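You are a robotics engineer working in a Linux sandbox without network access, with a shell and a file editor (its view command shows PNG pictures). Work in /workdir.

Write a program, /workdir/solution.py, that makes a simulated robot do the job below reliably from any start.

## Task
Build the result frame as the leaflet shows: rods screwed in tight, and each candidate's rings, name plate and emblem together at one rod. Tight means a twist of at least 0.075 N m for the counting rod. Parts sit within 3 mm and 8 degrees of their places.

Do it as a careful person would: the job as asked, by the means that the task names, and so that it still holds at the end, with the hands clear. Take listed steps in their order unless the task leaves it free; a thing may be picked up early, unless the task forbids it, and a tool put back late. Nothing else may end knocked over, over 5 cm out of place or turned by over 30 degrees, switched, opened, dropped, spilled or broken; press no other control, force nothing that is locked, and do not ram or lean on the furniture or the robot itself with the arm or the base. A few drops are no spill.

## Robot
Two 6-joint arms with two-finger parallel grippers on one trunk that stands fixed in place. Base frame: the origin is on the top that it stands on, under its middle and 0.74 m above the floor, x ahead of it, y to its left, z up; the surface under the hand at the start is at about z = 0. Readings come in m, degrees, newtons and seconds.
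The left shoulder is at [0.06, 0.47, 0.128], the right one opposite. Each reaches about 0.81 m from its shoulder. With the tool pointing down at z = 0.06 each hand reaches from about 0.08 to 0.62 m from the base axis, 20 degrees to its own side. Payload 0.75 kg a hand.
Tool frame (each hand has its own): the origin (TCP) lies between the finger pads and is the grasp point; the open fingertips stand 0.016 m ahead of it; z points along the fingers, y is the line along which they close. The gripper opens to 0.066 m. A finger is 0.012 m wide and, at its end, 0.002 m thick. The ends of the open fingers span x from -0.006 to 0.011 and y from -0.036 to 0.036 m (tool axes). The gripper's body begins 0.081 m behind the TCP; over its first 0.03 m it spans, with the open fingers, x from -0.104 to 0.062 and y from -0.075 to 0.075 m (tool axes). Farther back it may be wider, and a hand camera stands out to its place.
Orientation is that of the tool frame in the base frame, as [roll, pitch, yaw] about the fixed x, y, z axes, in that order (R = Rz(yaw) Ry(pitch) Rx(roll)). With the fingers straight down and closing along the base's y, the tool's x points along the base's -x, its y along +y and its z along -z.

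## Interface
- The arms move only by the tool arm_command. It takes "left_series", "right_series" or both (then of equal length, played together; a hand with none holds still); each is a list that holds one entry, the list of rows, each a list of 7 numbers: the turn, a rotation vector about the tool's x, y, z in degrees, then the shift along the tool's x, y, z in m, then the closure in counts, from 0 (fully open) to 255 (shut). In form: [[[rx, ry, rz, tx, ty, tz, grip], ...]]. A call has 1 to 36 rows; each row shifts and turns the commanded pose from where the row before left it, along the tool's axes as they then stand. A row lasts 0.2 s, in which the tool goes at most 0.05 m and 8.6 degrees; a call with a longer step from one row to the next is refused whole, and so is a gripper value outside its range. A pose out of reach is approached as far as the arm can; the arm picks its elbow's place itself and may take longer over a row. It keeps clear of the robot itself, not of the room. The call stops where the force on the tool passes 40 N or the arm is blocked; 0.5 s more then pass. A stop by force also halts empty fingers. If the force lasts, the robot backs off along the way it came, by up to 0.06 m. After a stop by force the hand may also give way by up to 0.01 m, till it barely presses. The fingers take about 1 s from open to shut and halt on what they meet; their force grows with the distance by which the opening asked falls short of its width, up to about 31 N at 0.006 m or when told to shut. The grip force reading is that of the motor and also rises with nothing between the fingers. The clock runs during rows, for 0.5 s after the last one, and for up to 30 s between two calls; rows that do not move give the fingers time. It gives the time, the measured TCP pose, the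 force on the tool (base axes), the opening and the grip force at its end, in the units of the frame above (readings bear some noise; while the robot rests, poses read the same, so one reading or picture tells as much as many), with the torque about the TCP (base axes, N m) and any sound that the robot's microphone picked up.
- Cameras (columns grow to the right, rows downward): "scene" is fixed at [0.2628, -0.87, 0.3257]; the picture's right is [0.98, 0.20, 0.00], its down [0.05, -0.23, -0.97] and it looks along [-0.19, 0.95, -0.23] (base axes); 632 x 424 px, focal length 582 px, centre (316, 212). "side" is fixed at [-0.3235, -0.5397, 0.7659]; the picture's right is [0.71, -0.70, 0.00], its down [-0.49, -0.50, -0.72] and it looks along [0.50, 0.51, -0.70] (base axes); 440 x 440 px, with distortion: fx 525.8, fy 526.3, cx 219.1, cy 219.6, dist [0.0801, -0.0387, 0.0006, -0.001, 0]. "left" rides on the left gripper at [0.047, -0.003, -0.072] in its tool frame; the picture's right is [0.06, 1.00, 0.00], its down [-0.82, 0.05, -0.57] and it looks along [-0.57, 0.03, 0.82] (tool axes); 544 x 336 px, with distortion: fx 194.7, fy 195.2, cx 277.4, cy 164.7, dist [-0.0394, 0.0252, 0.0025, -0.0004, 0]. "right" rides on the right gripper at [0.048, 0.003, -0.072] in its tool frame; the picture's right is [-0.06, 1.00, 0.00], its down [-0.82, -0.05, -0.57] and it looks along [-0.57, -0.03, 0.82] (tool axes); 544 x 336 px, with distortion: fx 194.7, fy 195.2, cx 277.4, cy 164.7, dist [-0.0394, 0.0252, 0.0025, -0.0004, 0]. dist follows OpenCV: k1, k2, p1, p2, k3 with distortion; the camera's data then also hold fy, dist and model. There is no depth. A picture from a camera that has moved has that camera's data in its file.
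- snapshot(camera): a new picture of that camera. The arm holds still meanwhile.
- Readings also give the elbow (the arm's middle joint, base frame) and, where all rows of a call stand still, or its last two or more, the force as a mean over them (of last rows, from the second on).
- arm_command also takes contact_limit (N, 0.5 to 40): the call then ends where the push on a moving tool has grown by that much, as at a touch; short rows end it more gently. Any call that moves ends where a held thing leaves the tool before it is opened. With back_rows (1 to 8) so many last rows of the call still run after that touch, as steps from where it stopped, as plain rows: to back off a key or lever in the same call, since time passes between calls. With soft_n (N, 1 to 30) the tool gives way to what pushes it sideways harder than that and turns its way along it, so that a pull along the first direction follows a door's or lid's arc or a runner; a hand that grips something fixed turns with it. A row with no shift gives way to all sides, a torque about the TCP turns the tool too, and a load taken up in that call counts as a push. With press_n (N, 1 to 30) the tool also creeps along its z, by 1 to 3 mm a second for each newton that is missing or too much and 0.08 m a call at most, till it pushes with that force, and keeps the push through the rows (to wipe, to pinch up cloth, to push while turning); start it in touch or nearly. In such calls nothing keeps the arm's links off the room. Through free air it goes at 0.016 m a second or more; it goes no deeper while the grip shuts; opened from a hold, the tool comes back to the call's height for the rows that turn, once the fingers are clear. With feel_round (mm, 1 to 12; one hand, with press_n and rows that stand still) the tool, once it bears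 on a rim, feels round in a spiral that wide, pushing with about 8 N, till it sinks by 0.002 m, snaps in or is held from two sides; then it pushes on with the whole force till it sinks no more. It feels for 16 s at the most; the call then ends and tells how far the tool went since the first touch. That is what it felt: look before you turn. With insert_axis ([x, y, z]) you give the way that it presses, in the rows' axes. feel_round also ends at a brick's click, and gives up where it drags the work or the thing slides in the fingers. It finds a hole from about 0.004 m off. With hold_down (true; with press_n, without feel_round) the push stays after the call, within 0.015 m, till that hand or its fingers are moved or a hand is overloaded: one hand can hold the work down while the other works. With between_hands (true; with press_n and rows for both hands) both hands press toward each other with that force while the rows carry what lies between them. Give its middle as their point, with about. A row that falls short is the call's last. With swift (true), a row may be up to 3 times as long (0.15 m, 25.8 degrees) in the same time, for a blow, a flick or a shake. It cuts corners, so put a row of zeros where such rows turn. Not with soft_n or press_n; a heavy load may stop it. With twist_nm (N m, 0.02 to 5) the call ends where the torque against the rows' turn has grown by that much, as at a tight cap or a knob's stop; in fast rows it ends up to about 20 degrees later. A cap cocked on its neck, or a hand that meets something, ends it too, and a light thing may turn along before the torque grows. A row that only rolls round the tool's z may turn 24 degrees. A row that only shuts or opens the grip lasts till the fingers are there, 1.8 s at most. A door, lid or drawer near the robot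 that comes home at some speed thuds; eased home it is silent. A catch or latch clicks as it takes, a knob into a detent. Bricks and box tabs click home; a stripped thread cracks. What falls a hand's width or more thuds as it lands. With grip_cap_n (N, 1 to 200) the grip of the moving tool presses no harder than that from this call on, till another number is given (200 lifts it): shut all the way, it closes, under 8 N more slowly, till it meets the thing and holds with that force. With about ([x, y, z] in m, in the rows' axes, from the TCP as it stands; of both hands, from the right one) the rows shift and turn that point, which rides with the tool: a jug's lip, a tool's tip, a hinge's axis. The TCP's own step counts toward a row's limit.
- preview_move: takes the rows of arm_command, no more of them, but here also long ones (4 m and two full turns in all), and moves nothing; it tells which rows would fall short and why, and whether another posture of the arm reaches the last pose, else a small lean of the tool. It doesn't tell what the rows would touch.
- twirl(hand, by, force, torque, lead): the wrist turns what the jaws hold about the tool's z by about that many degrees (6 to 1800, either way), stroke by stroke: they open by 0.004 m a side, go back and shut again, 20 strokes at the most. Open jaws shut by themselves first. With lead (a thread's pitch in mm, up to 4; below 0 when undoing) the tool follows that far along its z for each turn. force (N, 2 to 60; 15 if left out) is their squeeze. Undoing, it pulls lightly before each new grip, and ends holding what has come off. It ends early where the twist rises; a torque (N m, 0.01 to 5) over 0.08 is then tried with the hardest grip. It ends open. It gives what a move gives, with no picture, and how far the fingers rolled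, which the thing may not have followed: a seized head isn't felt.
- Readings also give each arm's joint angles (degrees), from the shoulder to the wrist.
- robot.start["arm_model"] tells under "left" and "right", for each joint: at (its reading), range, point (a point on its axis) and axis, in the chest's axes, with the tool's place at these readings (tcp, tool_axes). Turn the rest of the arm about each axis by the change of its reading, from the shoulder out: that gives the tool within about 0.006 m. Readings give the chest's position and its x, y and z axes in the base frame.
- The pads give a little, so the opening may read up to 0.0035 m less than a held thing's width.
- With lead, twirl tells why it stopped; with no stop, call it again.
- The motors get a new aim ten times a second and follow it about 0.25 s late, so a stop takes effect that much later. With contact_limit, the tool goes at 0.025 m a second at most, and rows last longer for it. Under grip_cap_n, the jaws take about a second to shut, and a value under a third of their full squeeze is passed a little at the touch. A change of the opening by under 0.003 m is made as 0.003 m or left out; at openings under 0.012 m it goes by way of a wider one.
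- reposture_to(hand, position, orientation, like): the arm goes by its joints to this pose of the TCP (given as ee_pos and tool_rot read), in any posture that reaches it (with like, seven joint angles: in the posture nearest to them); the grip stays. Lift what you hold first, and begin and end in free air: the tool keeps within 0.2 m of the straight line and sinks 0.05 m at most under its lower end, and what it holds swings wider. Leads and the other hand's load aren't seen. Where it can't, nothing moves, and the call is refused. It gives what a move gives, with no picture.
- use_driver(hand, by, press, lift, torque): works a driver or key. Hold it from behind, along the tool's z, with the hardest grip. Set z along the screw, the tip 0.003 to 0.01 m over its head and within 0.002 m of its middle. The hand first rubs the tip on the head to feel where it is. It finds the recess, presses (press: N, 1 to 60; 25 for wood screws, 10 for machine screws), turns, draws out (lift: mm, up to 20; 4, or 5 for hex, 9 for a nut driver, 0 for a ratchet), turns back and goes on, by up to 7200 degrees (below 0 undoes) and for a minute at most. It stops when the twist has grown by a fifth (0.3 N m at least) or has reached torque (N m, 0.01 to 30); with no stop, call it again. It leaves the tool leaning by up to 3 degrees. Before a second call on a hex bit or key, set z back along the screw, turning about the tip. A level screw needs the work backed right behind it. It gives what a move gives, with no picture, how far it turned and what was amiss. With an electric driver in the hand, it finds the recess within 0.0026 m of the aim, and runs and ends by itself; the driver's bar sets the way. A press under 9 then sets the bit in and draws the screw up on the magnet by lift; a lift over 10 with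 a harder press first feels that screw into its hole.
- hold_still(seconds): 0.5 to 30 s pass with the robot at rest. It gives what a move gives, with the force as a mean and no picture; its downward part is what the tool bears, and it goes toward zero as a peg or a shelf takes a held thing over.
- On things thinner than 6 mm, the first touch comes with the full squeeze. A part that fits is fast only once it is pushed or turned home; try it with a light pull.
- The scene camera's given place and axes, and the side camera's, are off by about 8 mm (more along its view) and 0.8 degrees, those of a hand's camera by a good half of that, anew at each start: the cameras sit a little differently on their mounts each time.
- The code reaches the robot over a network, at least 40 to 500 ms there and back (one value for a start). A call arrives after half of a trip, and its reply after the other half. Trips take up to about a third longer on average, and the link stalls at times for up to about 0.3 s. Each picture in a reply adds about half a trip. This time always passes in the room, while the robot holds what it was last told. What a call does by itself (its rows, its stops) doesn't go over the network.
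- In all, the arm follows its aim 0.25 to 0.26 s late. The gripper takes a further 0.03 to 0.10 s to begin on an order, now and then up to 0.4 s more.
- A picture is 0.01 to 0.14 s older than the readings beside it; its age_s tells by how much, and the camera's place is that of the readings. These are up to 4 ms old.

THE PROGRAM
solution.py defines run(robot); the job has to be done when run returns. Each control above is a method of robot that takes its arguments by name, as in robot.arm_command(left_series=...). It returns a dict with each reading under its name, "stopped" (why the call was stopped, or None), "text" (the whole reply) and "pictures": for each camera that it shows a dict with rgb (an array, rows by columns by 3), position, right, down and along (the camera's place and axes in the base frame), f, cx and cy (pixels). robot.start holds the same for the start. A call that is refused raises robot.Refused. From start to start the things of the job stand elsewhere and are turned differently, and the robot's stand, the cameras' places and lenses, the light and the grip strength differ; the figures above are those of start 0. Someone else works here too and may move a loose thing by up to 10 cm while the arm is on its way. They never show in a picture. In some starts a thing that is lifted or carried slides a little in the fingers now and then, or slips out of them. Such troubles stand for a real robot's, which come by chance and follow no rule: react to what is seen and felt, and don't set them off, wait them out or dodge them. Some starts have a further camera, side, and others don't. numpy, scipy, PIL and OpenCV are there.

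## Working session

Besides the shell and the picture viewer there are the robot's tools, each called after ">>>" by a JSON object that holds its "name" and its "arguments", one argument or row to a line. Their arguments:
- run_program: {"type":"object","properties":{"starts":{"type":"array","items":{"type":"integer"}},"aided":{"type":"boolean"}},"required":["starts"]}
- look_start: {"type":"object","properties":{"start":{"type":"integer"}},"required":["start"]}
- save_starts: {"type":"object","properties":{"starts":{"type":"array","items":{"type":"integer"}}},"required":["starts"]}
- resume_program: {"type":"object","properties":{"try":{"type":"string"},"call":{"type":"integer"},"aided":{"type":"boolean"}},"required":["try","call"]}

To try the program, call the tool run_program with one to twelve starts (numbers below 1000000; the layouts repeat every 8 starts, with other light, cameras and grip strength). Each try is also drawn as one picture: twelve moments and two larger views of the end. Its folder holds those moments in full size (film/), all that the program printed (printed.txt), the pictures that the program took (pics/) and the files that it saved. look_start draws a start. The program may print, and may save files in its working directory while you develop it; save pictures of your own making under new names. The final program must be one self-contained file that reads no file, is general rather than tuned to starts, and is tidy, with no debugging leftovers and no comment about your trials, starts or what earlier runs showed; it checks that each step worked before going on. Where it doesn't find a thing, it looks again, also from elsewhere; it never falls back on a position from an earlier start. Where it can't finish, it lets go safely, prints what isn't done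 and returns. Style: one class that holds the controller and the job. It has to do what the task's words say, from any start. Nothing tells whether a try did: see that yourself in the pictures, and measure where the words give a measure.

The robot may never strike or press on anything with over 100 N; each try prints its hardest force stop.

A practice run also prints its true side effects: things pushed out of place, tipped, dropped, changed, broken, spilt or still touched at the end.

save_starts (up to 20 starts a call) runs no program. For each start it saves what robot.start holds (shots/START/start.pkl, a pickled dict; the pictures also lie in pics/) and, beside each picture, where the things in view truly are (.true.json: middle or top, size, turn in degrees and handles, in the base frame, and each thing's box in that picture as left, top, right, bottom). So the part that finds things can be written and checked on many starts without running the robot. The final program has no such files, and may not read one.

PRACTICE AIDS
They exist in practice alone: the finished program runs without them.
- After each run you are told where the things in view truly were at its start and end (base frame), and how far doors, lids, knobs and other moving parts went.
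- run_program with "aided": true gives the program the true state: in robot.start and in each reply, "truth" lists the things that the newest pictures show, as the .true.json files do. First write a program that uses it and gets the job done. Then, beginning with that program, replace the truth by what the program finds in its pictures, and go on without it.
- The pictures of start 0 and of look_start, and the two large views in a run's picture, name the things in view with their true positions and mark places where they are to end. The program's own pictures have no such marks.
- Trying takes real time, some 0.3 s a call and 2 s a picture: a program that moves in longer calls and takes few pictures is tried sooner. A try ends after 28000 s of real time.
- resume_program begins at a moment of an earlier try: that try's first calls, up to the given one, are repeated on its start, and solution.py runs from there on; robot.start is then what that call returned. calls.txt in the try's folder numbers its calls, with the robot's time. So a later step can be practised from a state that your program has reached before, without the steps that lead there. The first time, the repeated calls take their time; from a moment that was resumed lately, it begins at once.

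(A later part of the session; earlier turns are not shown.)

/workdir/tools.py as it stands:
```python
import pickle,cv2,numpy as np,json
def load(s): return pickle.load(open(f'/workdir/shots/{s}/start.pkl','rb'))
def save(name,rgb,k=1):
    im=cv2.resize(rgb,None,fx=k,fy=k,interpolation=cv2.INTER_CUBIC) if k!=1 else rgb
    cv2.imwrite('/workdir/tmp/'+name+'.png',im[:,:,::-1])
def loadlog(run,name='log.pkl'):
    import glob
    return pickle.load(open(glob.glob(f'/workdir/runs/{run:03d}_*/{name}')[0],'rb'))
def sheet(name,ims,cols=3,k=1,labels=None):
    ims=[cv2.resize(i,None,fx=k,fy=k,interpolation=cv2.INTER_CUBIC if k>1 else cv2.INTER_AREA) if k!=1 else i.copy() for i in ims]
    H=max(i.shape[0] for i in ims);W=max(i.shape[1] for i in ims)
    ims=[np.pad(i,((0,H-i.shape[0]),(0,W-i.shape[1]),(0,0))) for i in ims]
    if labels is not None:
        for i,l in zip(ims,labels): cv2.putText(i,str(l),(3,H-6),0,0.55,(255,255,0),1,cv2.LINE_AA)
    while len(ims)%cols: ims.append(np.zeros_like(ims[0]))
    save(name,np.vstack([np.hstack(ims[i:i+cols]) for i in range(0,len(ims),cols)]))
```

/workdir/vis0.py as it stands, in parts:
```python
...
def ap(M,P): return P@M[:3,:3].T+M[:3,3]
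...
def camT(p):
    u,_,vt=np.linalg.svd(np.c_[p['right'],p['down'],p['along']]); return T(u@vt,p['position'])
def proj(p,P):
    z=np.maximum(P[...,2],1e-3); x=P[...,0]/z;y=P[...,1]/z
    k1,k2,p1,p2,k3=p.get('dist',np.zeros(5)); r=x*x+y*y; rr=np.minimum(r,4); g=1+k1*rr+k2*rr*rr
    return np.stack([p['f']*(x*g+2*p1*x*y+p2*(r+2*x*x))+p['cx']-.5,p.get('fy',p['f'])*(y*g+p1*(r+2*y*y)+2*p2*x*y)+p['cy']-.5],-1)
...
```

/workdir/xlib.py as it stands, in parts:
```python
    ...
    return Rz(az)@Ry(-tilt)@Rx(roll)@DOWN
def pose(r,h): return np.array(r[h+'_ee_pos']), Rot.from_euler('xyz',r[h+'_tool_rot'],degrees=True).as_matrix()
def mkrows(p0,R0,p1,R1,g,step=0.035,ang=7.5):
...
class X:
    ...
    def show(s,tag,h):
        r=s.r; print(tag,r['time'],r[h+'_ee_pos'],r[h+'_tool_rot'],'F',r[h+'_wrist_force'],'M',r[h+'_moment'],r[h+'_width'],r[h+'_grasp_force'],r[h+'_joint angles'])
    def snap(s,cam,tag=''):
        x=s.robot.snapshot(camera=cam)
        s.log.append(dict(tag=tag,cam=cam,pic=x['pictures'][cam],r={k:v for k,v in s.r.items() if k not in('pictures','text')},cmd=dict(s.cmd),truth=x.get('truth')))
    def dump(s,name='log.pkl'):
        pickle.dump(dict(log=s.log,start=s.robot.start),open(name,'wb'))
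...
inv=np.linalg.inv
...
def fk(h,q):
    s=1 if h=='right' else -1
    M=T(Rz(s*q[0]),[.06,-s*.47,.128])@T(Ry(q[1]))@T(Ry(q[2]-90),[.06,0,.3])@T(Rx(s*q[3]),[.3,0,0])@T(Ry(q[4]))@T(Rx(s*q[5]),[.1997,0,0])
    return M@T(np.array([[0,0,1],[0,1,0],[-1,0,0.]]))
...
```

View /workdir/tmp/a.png

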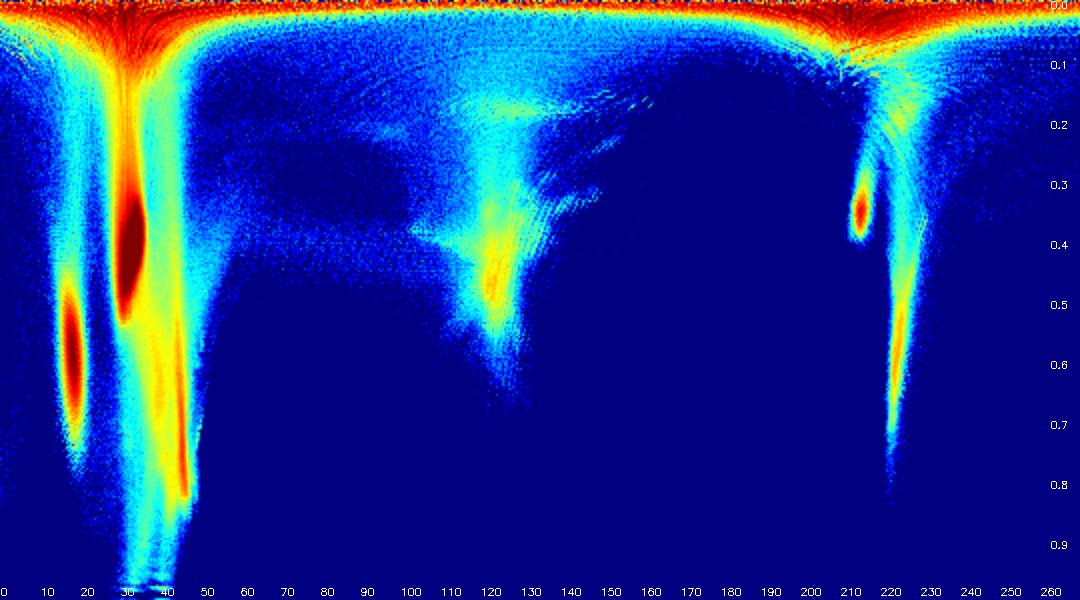

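```bash
cd /workdir
cat > em1.py <<'E'
from ba import *
D=loadlog(4);L=D['log'][:41]
Cs,K,objs,d,masks=pickle.load(open('tmp/ba2.pkl','rb'))
tr=json.load(open('shots/0/pics/000_scene.true.json'))['things']
P={t['name']:(t['centre'],t['yaw']) for t in tr if 'emblem' in t['name']};print(P)
P['book']=([.188,-.335,.032],-90)
ims=[];lab=[]
for n,(c,yaw) in P.items():
    sc=[]
    for i,l in enumerate(L):
        pc=ap(inv(K[i]),np.array(c));uv=proj(l['pic'],pc)
        if pc[2]>0 and 20<uv[0]<524 and 20<uv[1]<316 and not masks[l['cam']][int(uv[1]),int(uv[0])]: sc.append((np.linalg.norm(pc),i,uv))
    for dist,i,uv in sorted(sc,key=lambda a:a[0])[:5]:
        ims.append(cv2.getRectSubPix(L[i]['pic']['rgb'],(110,110),tuple(uv)));lab.append(f'{n[:4]} {i} {dist:.2f}')
sheet('a',ims,5,3,lab)
E
python em1.py
```

```text
{'star emblem': ([0.154, -0.224, 0.032], -78.0), 'tree emblem': ([0.087, -0.261, 0.031], -91.0)}
```

View /workdir/tmp/a.png

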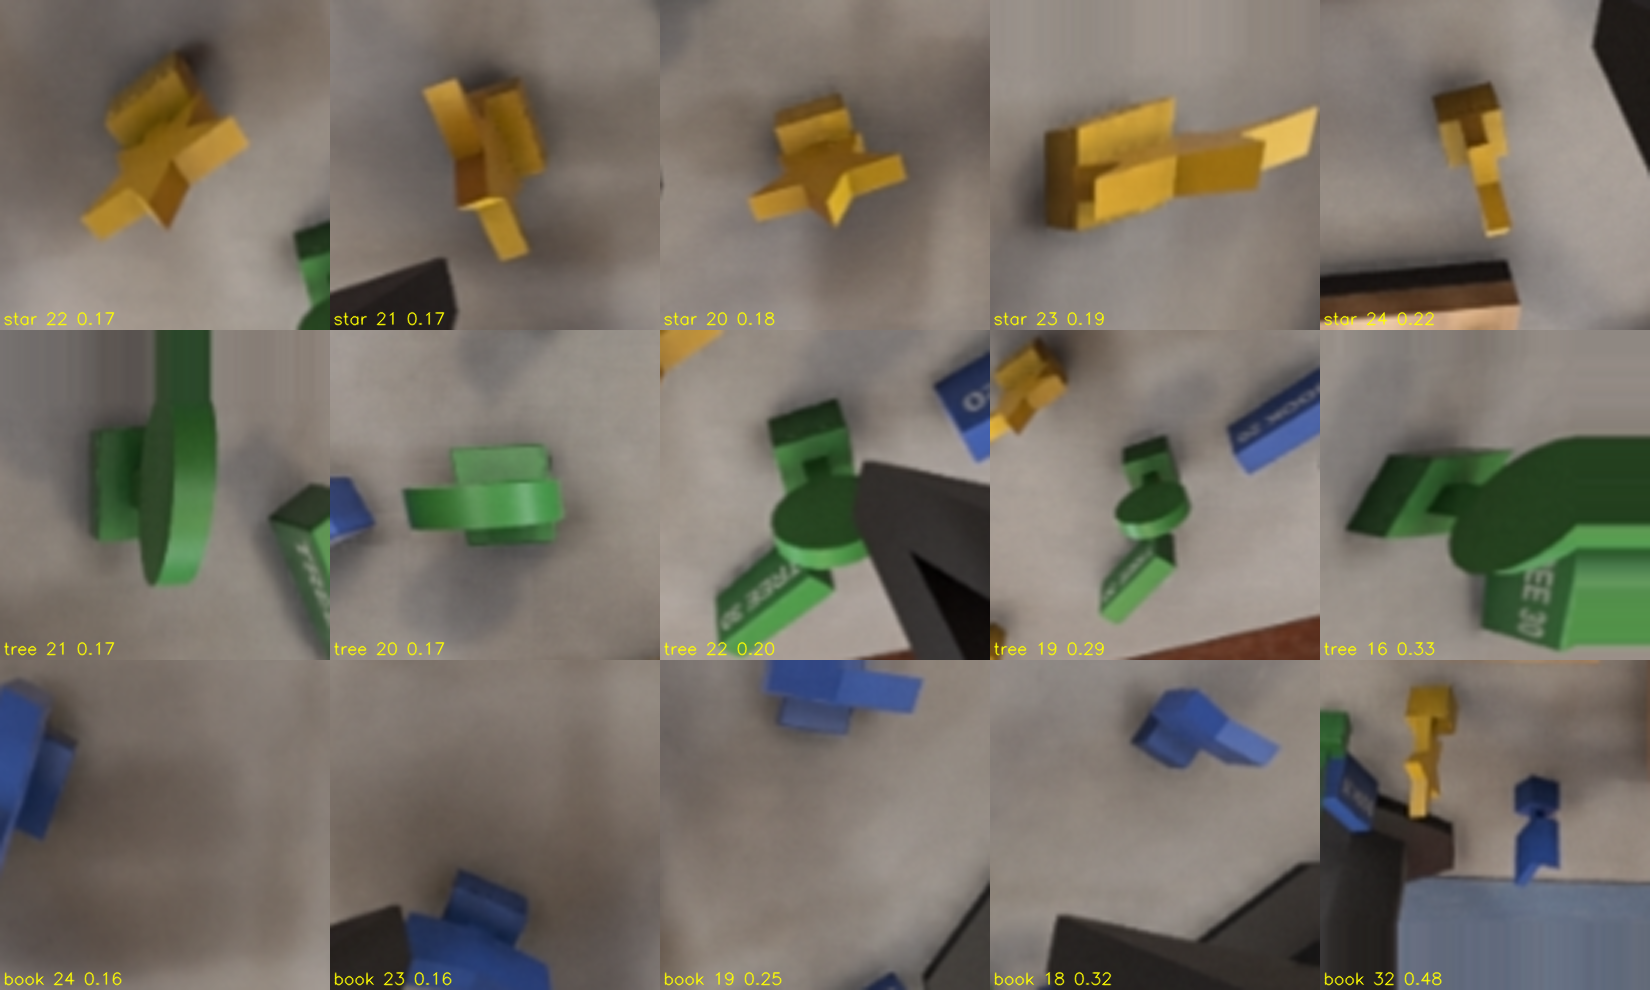

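```bash
mkdir -p /workdir/src && cd /workdir/src && cat > a_head.py <<'E'
"""Builds the result frame with two arms and their hand cameras.

The arms are first calibrated against the parts on the table. Every part is then found by fitting
its edges to the pictures, looked at again before it is taken and while it is held, and checked
once it has been put in. Lengths are in metres and angles in degrees, unless a name says otherwise.
"""
from types import SimpleNamespace

import cv2
import numpy as np
from numpy.linalg import inv, norm
from scipy.spatial import ConvexHull
from scipy.spatial.transform import Rotation

MM = 1e-3
HANDS = ("left", "right")
SIDE = {"left": 1, "right": -1}
X, Y, Z = np.eye(3)


# ---------------------------------------------------------------- frames

def shift(x=0.0, y=0.0, z=0.0):
    pose = np.eye(4)
    pose[:3, 3] = x, y, z
    return pose


def turn(axis, degrees):
    pose = np.eye(4)
    pose[:3, :3] = cv2.Rodrigues(np.radians(degrees) * axis)[0]
    return pose


def from_twist(twist):
    """The pose of a shift and a rotation vector in radians."""
    pose = shift(*twist[:3])
    pose[:3, :3] = cv2.Rodrigues(np.array(twist[3:], float))[0]
    return pose


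def to_twist(pose):
    return np.r_[pose[:3, 3], Rotation.from_matrix(pose[:3, :3]).as_rotvec()]


def apply(pose, points):
    return np.asarray(points) @ pose[:3, :3].T + pose[:3, 3]


def unit(vectors):
    return vectors / (norm(vectors, axis=-1, keepdims=True) + 1e-12)


def yaw_of(pose):
    return np.degrees(np.arctan2(pose[1, 0], pose[0, 0]))


def lean_of(pose):
    return np.degrees(np.arccos(np.clip(abs(pose[2, 2]), 0, 1)))


def pointing_down(azimuth, tilt=0.0):
    """A tool whose camera looks towards the azimuth and whose fingers lean that way by the tilt."""
    return turn(Z, azimuth) @ turn(Y, 180 - tilt)


# ---------------------------------------------------------------- arms

SHOULDER = np.array([0.06, 0.47, 0.128])
UPPER_ARM = np.array([0.06, 0.0, 0.3])
FOREARM = 0.3
WRIST_TO_TCP = 0.1997
JOINT_LOW = np.array([-170, -100, 22, -170, -100, -170])
JOINT_HIGH = np.array([170, 67, 170, 170, 121, 170])


def shoulder_of(hand):
    return SHOULDER * [1, SIDE[hand], 1]


def forward(hand, joints):
    """The tool's pose at these joint angles."""
    s = -SIDE[hand]
    return (shift(*shoulder_of(hand)) @ turn(Z, s * joints[0]) @ turn(Y, joints[1])
            @ shift(*UPPER_ARM) @ turn(Y, joints[2] - 90) @ shift(FOREARM) @ turn(X, s * joints[3])
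            @ turn(Y, joints[4]) @ turn(X, s * joints[5]) @ shift(WRIST_TO_TCP) @ turn(Y, 90))


def inverse(hand, tool):
    """The joint angles, with elbow and wrist up, for a pose of the tool; None if out of reach."""
    s = -SIDE[hand]
    wrist = apply(tool, [0, 0, -WRIST_TO_TCP]) - shoulder_of(hand)
    upper, span = norm(UPPER_ARM), norm(wrist)
    if not 0.05 < span < upper + FOREARM:
        return None
    waist = np.degrees(np.arctan2(wrist[1], wrist[0]))
    rise = np.arcsin(wrist[2] / span)
    lift = np.arccos((upper ** 2 + span ** 2 - FOREARM ** 2) / (2 * upper * span))
    bend = np.arccos((span ** 2 - upper ** 2 - FOREARM ** 2) / (2 * upper * FOREARM))
    rest = np.arctan2(UPPER_ARM[2], UPPER_ARM[0])
    shoulder, elbow = np.degrees([rest - rise - lift, np.pi / 2 - rest + bend])
    m = (turn(Z, waist) @ turn(Y, shoulder + elbow - 90)).T @ tool @ turn(Y, -90)
    a, b, c = np.degrees([np.arctan2(m[1, 0], -m[2, 0]), np.arccos(np.clip(m[0, 0], -1, 1)),
                          np.arctan2(m[0, 1], m[0, 2])])
    return np.array([s * waist, shoulder, elbow, s * a, b, s * c])


# ---------------------------------------------------------------- shapes, given in mm

CLASSES = ("wood", "yellow", "green", "blue")
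COLOURS = CLASSES + ("brass", "steel", "hole", "dark")


def solid(points, colour):
    """A convex body with its planes, its edges and the normals of the faces beside each edge."""
    points = np.asarray(points, float) * MM
    hull = ConvexHull(points)
    normals = hull.equations[:, :3]
    edges = [(points[np.delete(hull.simplices[a], k)], normals[[a, b]])
             for a in range(len(normals)) for k, b in enumerate(hull.neighbors[a])
             if a < b and normals[a] @ normals[b] < 0.9999]
    centre = (points.min(0) + points.max(0)) / 2
    return SimpleNamespace(
        planes=np.unique(hull.equations.round(7), axis=0), colour=COLOURS.index(colour),
        ends=np.array([e[0] for e in edges]), normals=np.array([e[1] for e in edges]),
        points=points, centre=centre, radius=norm(points - centre, axis=1).max())


def box(xs, ys, zs, colour):
    return solid([(x, y, z) for x in xs for y in ys for z in zs], colour)


def circle(radius, sides=24):
    angles = np.arange(sides) * 2 * np.pi / sides
    return np.c_[np.cos(angles), np.sin(angles)] * radius * 2 / (1 + np.cos(np.pi / sides))


def round_body(x, y, profile, colour, sides=24):
    """A body of revolution about a vertical axis, from its (radius, height) pairs."""
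    return solid([(x + a, y + b, z) for radius, z in profile for a, b in circle(radius, sides)], colour)


def hole(x, y, z, radius):
    return round_body(x, y, [(radius, z - 0.02), (radius, z + 0.02)], "hole", 12)


def cutout(outline, thickness, colour):
    """An upright flat figure from its (y, z) outline."""
    return solid([(x, y, z) for y, z in outline for x in (-thickness / 2, thickness / 2)], colour)


def around(middle, half):
    return middle - half, middle + half


PITCH = 85
POCKET_X, HOLE_X = -34, 20
BASE_TOP, POCKET_TOP = 30, 38
RACK_TOP, RACK_PITCH = 40, 60
ROD_LENGTH = 100
RING_HEIGHT, BAR_HEIGHT, PEG_TOP = 16, 18, 30


def base_solids(colour, rim_x=10.5, rim_y=31.5, wall=2.3):
    solids = [box(around(0, 55), around(0, 140), (16, BASE_TOP), colour),
              box(around(0, 55), around(0, 140), (0, 16), "dark")]
    for y in (-PITCH, 0, PITCH):
        solids.append(hole(HOLE_X, y, BASE_TOP, 3.4))
        for s in (-1, 1):
            solids.append(box(around(POCKET_X + s * (rim_x - wall / 2), wall / 2), around(y, rim_y),
                              (BASE_TOP, POCKET_TOP), "brass"))
            solids.append(box(around(POCKET_X, rim_x), around(y + s * (rim_y - wall / 2), wall / 2),
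                              (BASE_TOP, POCKET_TOP), "brass"))
    return solids


def rack_solids(colour, w=30, l=90):
    return [box(around(0, w), around(0, l), (0, RACK_TOP), colour)]


def bar_solids(colour, w=16, l=110, peg=4):
    return [box(around(0, w), around(0, l), (0, BAR_HEIGHT), colour)] + [
        box(around(0, peg), around(y, peg), (BAR_HEIGHT, PEG_TOP), "steel") for y in (-PITCH, 0, PITCH)]


def rod_solids(colour, r=6, top=4.7, ch=2):
    return [round_body(0, 0, [(r, 0), (r, ROD_LENGTH - ch), (top, ROD_LENGTH)], colour, 16)]


def ring_solids(colour, r=21, bore=6.6):
    return [round_body(0, 0, [(r, 0), (r, RING_HEIGHT)], colour), hole(0, 0, RING_HEIGHT, bore)]


def plate_solids(colour):
    return [box(around(0, 7), around(0, 28), (0, 30), colour)]


def emblem_foot(colour, foot=12, high=16, stem=4):
    return [box(around(0, foot), around(0, foot), (0, high), colour),
            box(around(0, stem), around(0, stem), (high, 32), colour)]


def star_solids(colour, mid=39, r=24, inner=10, thick=8, **foot):
    def corner(radius, degrees):
        return radius * np.sin(np.radians(degrees)), mid + radius * np.cos(np.radians(degrees))
    return emblem_foot(colour, **foot) + [
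        cutout([corner(0, 0), corner(inner, a - 36), corner(r, a), corner(inner, a + 36)], thick, colour)
        for a in range(0, 360, 72)]


def tree_solids(colour, mid=44, r=18, thick=8, **foot):
    return emblem_foot(colour, **foot) + [cutout(circle(r) + [0, mid], thick, colour)]


def book_solids(colour, w=24, low=26, top=52, rise=6, thick=8, **foot):
    return emblem_foot(colour, **foot) + [
        cutout([(0, low), (s * w, low + rise), (s * w, top + rise), (0, top)], thick, colour) for s in (-1, 1)]


def finger_solids(width):
    """What the fingers hide from the hand's camera, with a margin."""
    outline = [(10, -1, 18.5), (-3, -1, 18.5), (10, 5, 18.5), (-3, 5, 18.5), (22, 0, -37), (22, 20, -37),
               (34, 3, -55), (34, 30, -55), (-22, 3, -58), (-22, 30, -58)]
    return [solid([(x, s * (width / MM / 2 + y), z) for x, y, z in outline], "dark") for s in (-1, 1)]


def depth_in(solids, points):
    """How far each point lies outside the nearest of the solids; below zero inside."""
    return np.min([(points @ s.planes[:, :3].T + s.planes[:, 3]).max(-1) for s in solids], axis=0)


def cast(eye, points, bodies):
    """Along the rays from the eye to the points: how far the first body is, and its colour."""
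    rays = unit(points - eye)
    first, colour = np.full(len(rays), np.inf), np.full(len(rays), -1)
    for pose, solids in bodies:
        origin, local = apply(inv(pose), eye), rays @ pose[:3, :3]
        for s in solids:
            to_centre = s.centre - origin
            room = to_centre @ to_centre - s.radius ** 2
            near = np.flatnonzero(local @ to_centre > (np.sqrt(room) if room > 0 else -np.inf))
            if len(near):
                slope = local[near] @ s.planes[:, :3].T + 1e-12
                t = -(s.planes[:, :3] @ origin + s.planes[:, 3]) / slope
                enter, leave = np.where(slope < 0, t, 0).max(1), np.where(slope > 0, t, np.inf).min(1)
                hit = (enter < leave) & (enter > 0) & (enter < first[near])
                first[near[hit]], colour[near[hit]] = enter[hit], s.colour
    return first, colour


def edge_points(solids, eye, spacing):
    """Points on the edges that face the eye, with tangents, outward directions and colours."""
    ends = np.concatenate([s.ends for s in solids])
    normals = np.concatenate([s.normals for s in solids])
    colour = np.concatenate([np.full(len(s.ends), s.colour) for s in solids])
    sight, along = ends.mean(1) - eye, ends[:, 1] - ends[:, 0]
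    facing = np.einsum("ijk,ik->ij", normals, sight) < 0
    sharp = (normals[:, 0] * normals[:, 1]).sum(1) < 0.8
    across = np.cross(along, sight)
    angle = norm(across, axis=1) / (sight ** 2).sum(1)
    seen = ((facing[:, 0] != facing[:, 1]) | (sharp & facing.all(1))) & (angle > spacing / 5)
    counts = np.where(seen, np.clip(np.round(angle / spacing), 1, 60), 0).astype(int)
    edge = np.repeat(np.arange(len(ends)), counts)
    part = (np.arange(len(edge)) - (np.cumsum(counts) - counts)[edge] + 0.5) / counts[edge]
    outward = unit(across) * np.sign((across * normals.sum(1)).sum(1))[:, None]
    return ends[edge, 0] + part[:, None] * along[edge], unit(along)[edge], outward[edge], colour[edge]


# ---------------------------------------------------------------- pictures

def camera_pose(picture):
    u, _, vt = np.linalg.svd(np.c_[picture["right"], picture["down"], picture["along"]])
    pose = shift(*picture["position"])
    pose[:3, :3] = u @ vt
    return pose


def project(lens, points):
    """The pixels of points given in the camera's frame; far off the picture if they are behind it."""
    depth = np.maximum(points[..., 2], 1e-4)
    x, y = points[..., 0] / depth, points[..., 1] / depth
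    k1, k2, p1, p2, k3 = lens.distortion
    r2 = np.minimum(x * x + y * y, 4.0)
    gain = 1 + r2 * (k1 + r2 * (k2 + r2 * k3))
    pixels = np.stack([x * gain + 2 * p1 * x * y + p2 * (r2 + 2 * x * x),
                       y * gain + 2 * p2 * x * y + p1 * (r2 + 2 * y * y)], -1)
    return np.where(points[..., 2:] > 0.01, pixels * lens.focal + lens.centre, -1e4)


def make_lens(picture):
    """A camera's optics, with the rays of a coarse grid of its pixels."""
    rows, columns = picture["rgb"].shape[:2]
    lens = SimpleNamespace(focal=np.array([picture["f"], picture.get("fy", picture["f"])]),
                           centre=np.array([picture["cx"], picture["cy"]]) - 0.5,
                           distortion=np.array(picture.get("dist", np.zeros(5)), float),
                           size=np.array([columns, rows]), white=None)
    grid = np.stack(np.meshgrid(np.arange(1.5, columns, 4), np.arange(1.5, rows, 4)), -1)
    flat = cv2.undistortPoints(((grid - lens.centre) / lens.focal).reshape(-1, 1, 2), np.eye(3), lens.distortion)
    lens.rays = np.dstack([flat.reshape(grid.shape), np.ones(grid.shape[:2])])
    return lens


def sample(image, pixels):
    """An image's values at an array of rows of pixel positions; zero outside it."""
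    return cv2.remap(image, np.clip(pixels, -9, 9999).astype(np.float32), None, cv2.INTER_LINEAR)


def white_of(images):
    """The colour cast of a camera, from the greyish pixels of its pictures."""
    pixels = np.concatenate([image[::4, ::4].reshape(-1, 3) for image in images]).astype(np.float32)
    grey = pixels[(pixels.max(1) > 70) & (pixels.min(1) > 0.65 * pixels.max(1))]
    return np.median(grey / grey.mean(1, keepdims=True), axis=0)


def ramp(values, start, end):
    return np.clip((values - start) / (end - start), 0, 1)


def classify(rgb, white):
    """For each pixel, how surely it is wood, yellow, green or blue, from 0 to 255."""
    hue, saturation, value = cv2.split(cv2.cvtColor(
        cv2.GaussianBlur(rgb.astype(np.float32) / white, (0, 0), 0.6), cv2.COLOR_RGB2HSV))
    lit = ramp(saturation * value, 6, 14)
    bands = [(20, 24, 36, 39, 0.15, 0.28), (35, 39, 60, 75, 0.22, 0.42),
             (65, 90, 160, 180, 0.10, 0.26), (213, 218, 245, 260, 0.16, 0.34)]
    return np.dstack([255 * ramp(hue, a, b) * ramp(hue, d, c) * ramp(saturation, low, high) * lit
                      for a, b, c, d, low, high in bands]).astype(np.uint8)


def membership(classes, colour):
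    """How well pixels with these class values suit the colours, from 0 to 1."""
    weights = np.r_[np.eye(4), [[0.7, 1, 0, 0]], -np.ones((3, 4))][colour]
    mixed = (classes * weights[:, None]).sum(-1) / 255
    return np.clip(np.where(weights[:, :1] < 0, 1 + mixed, mixed), 0, 1)

E
cat > b_see.py <<'E'

# ---------------------------------------------------------------- the job

CANDIDATES = (("yellow", 5, "star"), ("green", 3, "tree"), ("blue", 2, "book"))
BUILDERS = {"base": base_solids, "rack": rack_solids, "bar": bar_solids, "rod": rod_solids, "ring": ring_solids,
            "plate": plate_solids, "star": star_solids, "tree": tree_solids, "book": book_solids}
TABLE = (-0.08, 0.46), (-0.62, 0.62)
# Spreads of a part's pose in its own frame (metres, radians): on the table, and free in space.
RESTING = np.array([0.02, 0.02, 1e-6, 1e-5, 1e-5, 0.3])
FLOATING = np.array([0.02, 0.02, 0.01, 0.06, 0.06, 0.2])
# Spreads of an arm's errors: its stand (a twist), its joints (radians), its camera (a twist).
ARM_SPREAD = np.r_[[0.004] * 3, [0.007] * 3, 0.01, 0.02, 0.02, 0.06, 0.06, 0.06, [0.005] * 3, [0.005] * 3]


class ResultFrameJob:
    def __init__(self, robot):
        self.robot = robot
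        self.reading = robot.start
        self.arms = {hand: self.make_arm(hand) for hand in HANDS}
        self.base, self.rack, self.bar = (self.make_part(kind, "wood") for kind in ("base", "rack", "bar"))
        self.rods = [self.make_part("rod", "steel") for _ in CANDIDATES]
        self.rings = [[self.make_part("ring", colour) for _ in range(votes)] for colour, votes, _ in CANDIDATES]
        self.plates = [self.make_part("plate", colour) for colour, _, _ in CANDIDATES]
        self.emblems = [self.make_part(figure, colour) for colour, _, figure in CANDIDATES]
        self.parts = [self.base, self.rack, self.bar, *self.rods, *self.plates, *self.emblems, *sum(self.rings, [])]

    def make_arm(self, hand):
        picture = self.reading["pictures"][hand]
        tool = self.read_tool(hand)
        return SimpleNamespace(
            hand=hand, lens=make_lens(picture), mount=inv(tool) @ camera_pose(picture), errors=np.zeros(18),
            command=inverse(hand, tool), bias=np.zeros(6), grip=0, load=None)

    @staticmethod
    def make_part(kind, colour):
        """A part's pose is None till it is found, and is given in the tool's frame while it is held."""
        name = f"{colour} {kind}" if colour in CLASSES[1:] else kind
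        return SimpleNamespace(kind=kind, colour=colour, name=name, solids=BUILDERS[kind](colour), pose=None,
                               holder=None, done=False)

    def read_tool(self, hand):
        tool = shift(*self.reading[hand + "_ee_pos"])
        tool[:3, :3] = Rotation.from_euler("xyz", self.reading[hand + "_tool_rot"], degrees=True).as_matrix()
        return tool

    # ------------------------------------------------------------ seeing

    @staticmethod
    def true_tool(arm, joints, errors=None):
        errors = arm.errors if errors is None else errors
        stand = shift(*shoulder_of(arm.hand))
        return stand @ from_twist(errors[:6]) @ inv(stand) @ forward(arm.hand, joints + np.degrees(errors[6:12]))

    def camera_of(self, view, errors=None):
        errors = view.arm.errors if errors is None else errors
        return self.true_tool(view.arm, view.joints, errors) @ view.arm.mount @ from_twist(errors[12:])

    def pose_in(self, view, part):
        """Where a part is at the moment of a picture."""
        if part.holder is None:
            return part.pose
        return self.true_tool(part.holder, view.joints if part.holder is view.arm else self.joints(part.holder)) @ part.pose

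    def make_view(self, arm, picture):
        joints = inverse(arm.hand, camera_pose(picture) @ inv(arm.mount))
        view = SimpleNamespace(arm=arm, joints=joints, rgb=picture["rgb"], classes=None,
                               fingers=finger_solids(self.reading[arm.hand + "_width"]))
        if arm.lens.white is not None:
            view.classes = classify(view.rgb, arm.lens.white)
        return view

    def bodies_in(self, view, without=None):
        known = [(self.pose_in(view, part), part.solids) for part in self.parts
                 if part.pose is not None and part is not without]
        return known + [(self.true_tool(view.arm, view.joints), view.fingers)]

    def match(self, view, part, reach):
        """Finds the part's edges in a picture within so many pixels of where they should be."""
        lens, camera, pose = view.arm.lens, self.camera_of(view), self.pose_in(view, part)
        to_camera = inv(camera) @ pose
        points, tangent, outward, colour = edge_points(part.solids, inv(to_camera)[:3, 3], 4 / lens.focal[0])
        pixels = project(lens, apply(to_camera, points))
        distance = norm(apply(to_camera, points), axis=1)
        shown = np.flatnonzero((pixels > 3).all(1) & (pixels < lens.size - 4).all(1) & (distance < 0.5))
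        beside = points[shown] + outward[shown] * distance[shown, None] * 0.002
        first, behind = cast(camera[:3, 3], apply(pose, beside), self.bodies_in(view))
        outer = (behind != colour[shown]) & (colour[shown] != COLOURS.index("dark"))
        keep = (first > distance[shown] - 0.0015) & (outer | (reach <= 3))
        shown, outer = shown[keep], outer[keep]
        if not len(shown):
            return None
        points, pixels, colour = points[shown], pixels[shown], colour[shown]
        along = unit(project(lens, apply(to_camera, points + 1e-4 * tangent[shown])) - pixels)
        normal = along[:, ::-1] * [1, -1]
        out = project(lens, apply(to_camera, points + 1e-4 * outward[shown])) - pixels
        normal *= np.sign((normal * out).sum(1))[:, None]

        steps = np.arange(-reach - 2, reach + 2.1, 0.5)
        line = pixels[:, None] + steps[:, None] * normal[:, None]
        image = view.rgb.astype(np.float32)
        profile = sum(sample(image, line + k * along[:, None]) for k in (-1, 0, 1)) / 3
        suits = membership(sample(view.classes, line), colour)
        is_hole = colour == COLOURS.index("hole")
        suits[is_hole] = -profile[is_hole].mean(2) / 30
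        strength = norm(profile[:, 2:] - profile[:, :-2], axis=2)
        before, peak, after = strength[:, 2:-4], strength[:, 3:-3], strength[:, 4:-2]
        sense = np.where(outer[:, None], ramp(suits[:, :-8] - suits[:, 8:], 0.05, 0.4), 0.6)
        inside = ((line > 0) & (line < lens.size - 1)).all(2)
        score = (((peak >= before) & (peak > after) & inside[:, :-8] & inside[:, 8:]) * ramp(peak, 2, 14) * sense)
        best = (score * np.exp(-(steps[4:-4] / reach) ** 2)).argmax(1)[:, None]
        before, peak, after, weight = (np.take_along_axis(v, best, 1)[:, 0] for v in (before, peak, after, score))
        offset = steps[4:-4][best[:, 0]] + 0.25 * np.clip((before - after) / (before - 2 * peak + after - 1e-6), -1, 1)
        return SimpleNamespace(view=view, part=part, points=points, normal=normal, weight=weight, outer=outer,
                               found=pixels + offset[:, None] * normal, miss=offset)

    def matches(self, views, parts, reach):
        return [m for m in (self.match(view, part, reach) for view in views for part in parts) if m is not None]

    def adjust(self, matches, parts, priors, spread, scale, arms=()):
        """One robust Gauss-Newton step on the parts' poses and the errors of the arms."""
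        column = {id(item): 6 * i for i, item in enumerate(parts)}
        column.update({id(arm): 6 * len(parts) + 18 * i for i, arm in enumerate(arms)})
        weights = np.concatenate([spread] * len(parts) + [ARM_SPREAD] * len(arms)) ** -2.0
        state = np.concatenate([to_twist(inv(prior) @ part.pose) for part, prior in zip(parts, priors)]
                               + [arm.errors for arm in arms])
        hessian, gradient, sways = np.diag(weights), weights * state, {}
        for m in matches:
            view, lens, camera = m.view, m.view.arm.lens, self.camera_of(m.view)
            to_camera = inv(camera) @ self.pose_in(view, m.part)
            seen = apply(to_camera, m.points)
            pixels = project(lens, seen)
            m.miss = ((pixels - m.found) * m.normal).sum(1)
            slope = np.stack([((project(lens, seen + 1e-6 * e) - pixels) * m.normal).sum(1) for e in (X, Y, Z)], 1) / 1e-6
            local = slope @ to_camera[:3, :3]
            jacobian = np.c_[local, np.cross(m.points, local)]
            columns = column[id(m.part)] + np.arange(6)
            if id(view.arm) in column:
                if id(view) not in sways:
                    sways[id(view)] = np.array([to_twist(inv(camera) @ self.camera_of(view, view.arm.errors + 1e-6 * e))
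                                                for e in np.eye(18)]).T / 1e-6
                jacobian = np.c_[jacobian, -np.c_[slope, np.cross(seen, slope)] @ sways[id(view)]]
                columns = np.r_[columns, column[id(view.arm)] + np.arange(18)]
            weighted = jacobian.T * (m.weight / (1 + (m.miss / scale) ** 2))
            hessian[np.ix_(columns, columns)] += weighted @ jacobian
            gradient[columns] += weighted @ m.miss
        step = -np.linalg.solve(hessian, gradient)
        for part in parts:
            part.pose = part.pose @ from_twist(step[column[id(part)]:][:6])
        for arm in arms:
            arm.errors = arm.errors + step[column[id(arm)]:][:18]

    def fit(self, views, parts, spread=RESTING, reaches=(8, 4, 2), arms=()):
        """Fits the parts to the pictures and returns the last matches."""
        priors = [part.pose for part in parts]
        for reach in reaches:
            matches = self.matches(views, parts, reach)
            for scale in (reach / 2, reach / 3, reach / 4):
                self.adjust(matches, parts, priors, spread, scale, arms)
        return matches

    @staticmethod
    def support(matches):
        """The share of the outline that was found in its place; little if little of it shows."""
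        found = sum((m.outer & (m.weight > 0.15) & (abs(m.miss) < 1.2)).sum() for m in matches)
        return found / (sum(m.outer.sum() for m in matches) + 3)

    def evidence(self, view, part):
        """Per pixel: 1 where the part's colour shows unexplained, -1 where it does not, 0 if unknown."""
        lens, camera = view.arm.lens, self.camera_of(view)
        first, _ = cast(camera[:3, 3], apply(camera, lens.rays.reshape(-1, 3)), self.bodies_in(view, part))
        free = cv2.resize(np.isinf(first).reshape(lens.rays.shape[:2]).astype(np.uint8), tuple(lens.size))
        colours = view.classes.astype(np.float32) / 255
        own = colours[..., CLASSES.index(part.colour)] + (colours[..., 1] if part is self.base else 0)
        known = cv2.erode(free, np.ones((5, 5))) * np.maximum(ramp(view.rgb.max(2), 35, 60), own)
        return np.dstack([(2 * np.minimum(own, 1) - 1) * known, known]).astype(np.float32)

    def guesses(self, views, part, count):
        """The upright poses on the table at which the part's colour and section agree best with the pictures."""
        solids = [s for s in part.solids if COLOURS[s.colour] == part.colour]
        corners = np.concatenate([s.points for s in solids])
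        low, high, size = corners[:, 2].min(), corners[:, 2].max(), norm(corners[:, :2], axis=1).max()
        step = 0.005 if size > 0.05 else 0.003
        grid = np.stack(np.meshgrid(*(np.arange(a, b, step) for a, b in TABLE), indexing="ij"), -1)
        heights = np.linspace(low, high, 9)[[1, 4, 7]]
        layers = np.zeros((3, *grid.shape), np.float32)
        for view in views:
            evidence, to_camera = self.evidence(view, part), inv(self.camera_of(view))
            for layer, z in zip(layers, heights):
                seen = apply(to_camera, np.dstack([grid, np.full(grid.shape[:2], z)]))
                layer += sample(evidence, project(view.arm.lens, seen)) * ramp(norm(seen, axis=2), 0.6, 0.3)[..., None]
        layers = layers[..., 0] / (layers[..., 1] + 0.3)
        span = np.arange(-round(size / step) - 3, round(size / step) + 4) * step
        patch = np.stack(np.meshgrid(span, span, indexing="ij"), -1)
        yaws = [0] if part.kind == "ring" else np.arange(-90, 90, 4 if size > 0.05 else 12)
        scores = np.zeros((len(yaws), *grid.shape[:2]), np.float32)
        for score, yaw in zip(scores, yaws):
            for k, (layer, z) in enumerate(zip(layers, heights)):
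                depth = depth_in(solids, apply(turn(Z, -yaw), np.dstack([patch, np.full(patch.shape[:2], z)])))
                inside, rim = depth < step / 4, (depth > step) & (depth < 3 * step)
                kernel = inside / inside.sum() / 3 - (k == 1) * rim / rim.sum() / 3
                score += cv2.filter2D(layer, -1, kernel.astype(np.float32), borderType=cv2.BORDER_CONSTANT)
        best, poses = scores.max(0), []
        while len(poses) < count and best.max() > 0.25:
            i, j = np.unravel_index(best.argmax(), best.shape)
            poses.append(shift(*grid[i, j]) @ turn(Z, yaws[scores[:, i, j].argmax()]))
            best[norm(grid - grid[i, j], axis=2) < 0.025] = 0
        return poses

    def find(self, views, part, count=3):
        """Searches the whole table for a part. Its pose is None afterwards if it does not show."""
        best, best_support = None, 0.55
        for guess in self.guesses(views, part, count):
            part.pose = guess
            support = self.support(self.fit(views, [part]))
            if support > best_support + 0.05:
                best, best_support = part.pose, support
        part.pose = best
        return best is not None

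    def calibrate(self, views):
        """Finds the base in each picture by itself, then the arms' errors that make the pictures agree."""
        arms = list(self.arms.values())
        for arm in arms:
            arm.lens.white = white_of([view.rgb for view in views if view.arm is arm])
        matches, poses = [], []
        for view in views:
            view.classes = classify(view.rgb, view.arm.lens.white)
            for guess in self.guesses([view], self.base, 1):
                self.base.pose = guess
                found = self.fit([view], [self.base], FLOATING, (14, 10, 6, 4, 3, 2))
                if self.support(found) > 0.5:
                    matches += found
                    poses.append([*guess[:2, 3], yaw_of(guess)])
        if any(sum(m.view.arm is arm for m in matches) < 2 for arm in arms):
            return False
        x, y, yaw = np.median(poses, axis=0)
        self.base.pose = prior = shift(x, y) @ turn(Z, yaw)
        for scale in np.geomspace(40, 0.7, 12):
            self.adjust(matches, [self.base], [prior], RESTING, scale, arms)
        return self.support(self.fit(views, [self.base], RESTING, (4, 3, 2), arms)) > 0.55
E
cd .. && cat > dv.py <<'E'
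"""dev helpers: load the program from its pieces, replay logs, draw overlays"""
import types,time,sys,glob,os
os.environ['OMP_NUM_THREADS']='1'
from tools import *
np.set_printoptions(precision=3,suppress=True,linewidth=170)
exec(''.join(open(f).read() for f in sorted(glob.glob('/workdir/src/[a-d]_*.py'))))
def job_from(D,idx=None):
    J=ResultFrameJob(SimpleNamespace(start=D['start']));V=[]
    for l in (D['log'] if idx is None else [D['log'][i] for i in idx]):
        J.reading=l['r'];V.append(J.make_view(J.arms[l['cam']],l['pic']))
    return J,V
def overlay(J,v,k=2,parts=None,reach=2):
    im=cv2.resize(v.rgb,None,fx=k,fy=k,interpolation=cv2.INTER_CUBIC)
    for p in parts or J.parts:
        if p.pose is None: continue
        m=J.match(v,p,reach)
        if m is None: continue
        px=m.found-m.miss[:,None]*m.normal
        for (u,w),ok,o in zip(px,(m.weight>.15)&(abs(m.miss)<1.2),m.outer):
            cv2.circle(im,(int((u+.5)*k*16-8),int((w+.5)*k*16-8)),14,((0,255,255) if o else (255,255,255)) if ok else (255,0,0),-1,cv2.LINE_AA,4)
    return im
def truth(s):
    out={}
    for f in glob.glob(f'/workdir/shots/{s%8}/pics/*.true.json'):
        for t in json.load(open(f))['things']: out[(t['name'],tuple(t['centre']))]=t
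    return list(out.values())
E
cat > t1.py <<'E'
from dv import *
import xlib
for h in HANDS:
    q=np.array([50,20,60,30,80,-100.]);print(abs(forward(h,q)-xlib.fk(h,q)).max(),inverse(h,forward(h,q)))
print(abs(pointing_down(30,10)[:3,:3]-xlib.tool(30,10)).max())
for s in map(int,sys.argv[1:]):
    D=pickle.load(open(f'runs/006_start{s}/log.pkl','rb'));t=time.time();J,V=job_from(D);ok=J.calibrate(V);t1=time.time()-t
    tr=truth(s);b=[t for t in tr if t['name']=='frame base'][0]
    print(s,ok,round(t1,1),'base err',(J.base.pose[:2,3]-b['centre'][:2])*1e3,round(yaw_of(J.base.pose)-90-b['yaw'],1),np.array([J.support(J.matches([v],[J.base],2)) for v in V]).round(2))
    for a in J.arms.values(): e=a.errors;print('  ',(e[:3]*1e3).round(1),np.degrees(e[3:12]).round(1),(e[12:15]*1e3).round(1),np.degrees(e[15:]).round(2))
sheet('a',[overlay(J,v,1) for v in V],3)
E
python t1.py 0 1 2 3
```

```text
3.3306690738754696e-16 [  50.   20.   60.   30.   80. -100.]
3.3306690738754696e-16 [  50.   20.   60.   30.   80. -100.]
1.1102230246251565e-16
0 True 4.8 base err [5.193 0.883] 0.3 [0.92 0.78 0.91 0.85 0.94 0.9  0.92 0.96 0.77 0.78 0.82 0.94 0.84 0.87]
   [-1.3  3.1  0.7] [ 0.  -0.1  0.2 -0.5  0.6 -0.5  1.8 -1.  -0.7] [-4.8 -0.5 -2.8] [-0.15 -0.05 -0.01]
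   [ 1.3 -3.1  1.4] [-0.   0.6 -0.5 -0.9 -0.4 -0.1  4.7 -1.5 -3.1] [-6.3  4.2  0.7] [0.05 0.05 0.03]
1 True 4.7 base err [-0.535 -1.102] -0.7 [0.93 0.71 0.82 0.81 0.94 0.87 0.88 0.95 0.74 0.82 0.81 0.95 0.84 0.93]
   [-1.5  3.  -0.1] [ 0.2  0.2  0.1 -0.3 -0.3 -0.2  2.7 -1.   0.4] [-5.6  3.8  1.7] [-0.11 -0.01  0.01]
   [ 1.5 -3.   1.3] [-0.1  0.2 -0.4 -0.8 -0.2  0.4  3.   1.  -3.4] [-2.1  2.4  8.6] [0.56 0.5  0.33]
2 True 4.6 base err [-2.338  0.688] 0.6 [0.   0.88 0.81 0.88 0.73 0.74 0.91 0.   0.8  0.67 0.81 0.59 0.8  0.78]
   [2.  0.3 0.5] [ 0.2 -0.1  0.3 -0.7 -0.   0.1  0.8  2.4 -0.2] [-2.   2.  13.7] [ 0.66 -0.13 -0.08]
   [-2.  -0.3 -0.4] [ 0.1  0.2  0.   0.  -0.1 -0.4  0.6  0.1 -2. ] [-5.9 -0.7  7. ] [ 0.47 -0.08 -0.05]
3 True 4.6 base err [3.428 2.486] -0.6 [0.   0.87 0.74 0.91 0.93 0.89 0.88 0.   0.84 0.59 0.72 0.88 0.84 0.84]
   [-3.8 -1.2  1.8] [-0.2  0.5 -0.4  0.8  0.1  0.  -3.8 -2.4 -1.8] [ 2.7 -6.7 -3.2] [-0.25  0.29  0.21]
   [3.8 1.2 2.1] [-0.1 -0.1 -0.2 -0.5  0.   0.2  1.3  0.3  4.5] [3.6 1.1 9. ] [-0.36 -0.25 -0.15]
```

```bash
cd /workdir
cat > t2.py <<'E'
from dv import *
ims=[];out=[]
for s in range(12):
    D=pickle.load(open(f'runs/006_start{s}/log.pkl','rb'));J,V=job_from(D);ok=J.calibrate(V)
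    for a in J.arms.values():
        vs=[v for v in V if v.arm is a];im=np.percentile([v.rgb for v in vs],85,axis=0).astype('u1')
        out.append((s,a.hand,a.lens,a.mount,a.errors,im,D['log'][0]['r'][a.hand+'_width']))
        if s in(2,3):
            k=4;c=cv2.resize((255*(im[100:300,120:424]/255.)**.6).astype('u1'),None,fx=k/1.5,fy=k/1.5,interpolation=cv2.INTER_CUBIC)
            for sg in(-1,1):
                P=np.array([(8.1,.6,16.9),(-1.2,.2,16.4),(1.9,2.3,-1.7),(18,5,-37),(14,4.5,-45),(-14,6,-56)]);P[:,1]=sg*(P[:,1]+33)
                for u,v in project(a.lens,apply(inv(a.mount@from_twist(a.errors[12:])),P*MM)): cv2.circle(c,(int((u-120+.5)*k/1.5),int((v-100+.5)*k/1.5)),2,(255,0,0),-1)
            ims.append(c)
pickle.dump(out,open('tmp/fing.pkl','wb'))
M=np.array([o[4][12:] for o in out]);print(M.mean(0)*1e3,M.std(0)*1e3)
sheet('a',ims,2)
E
python t2.py
```

```text
[-1.93   0.375  1.367  1.247  0.046  0.067] [2.934 2.859 5.751 5.901 3.324 2.282]
```

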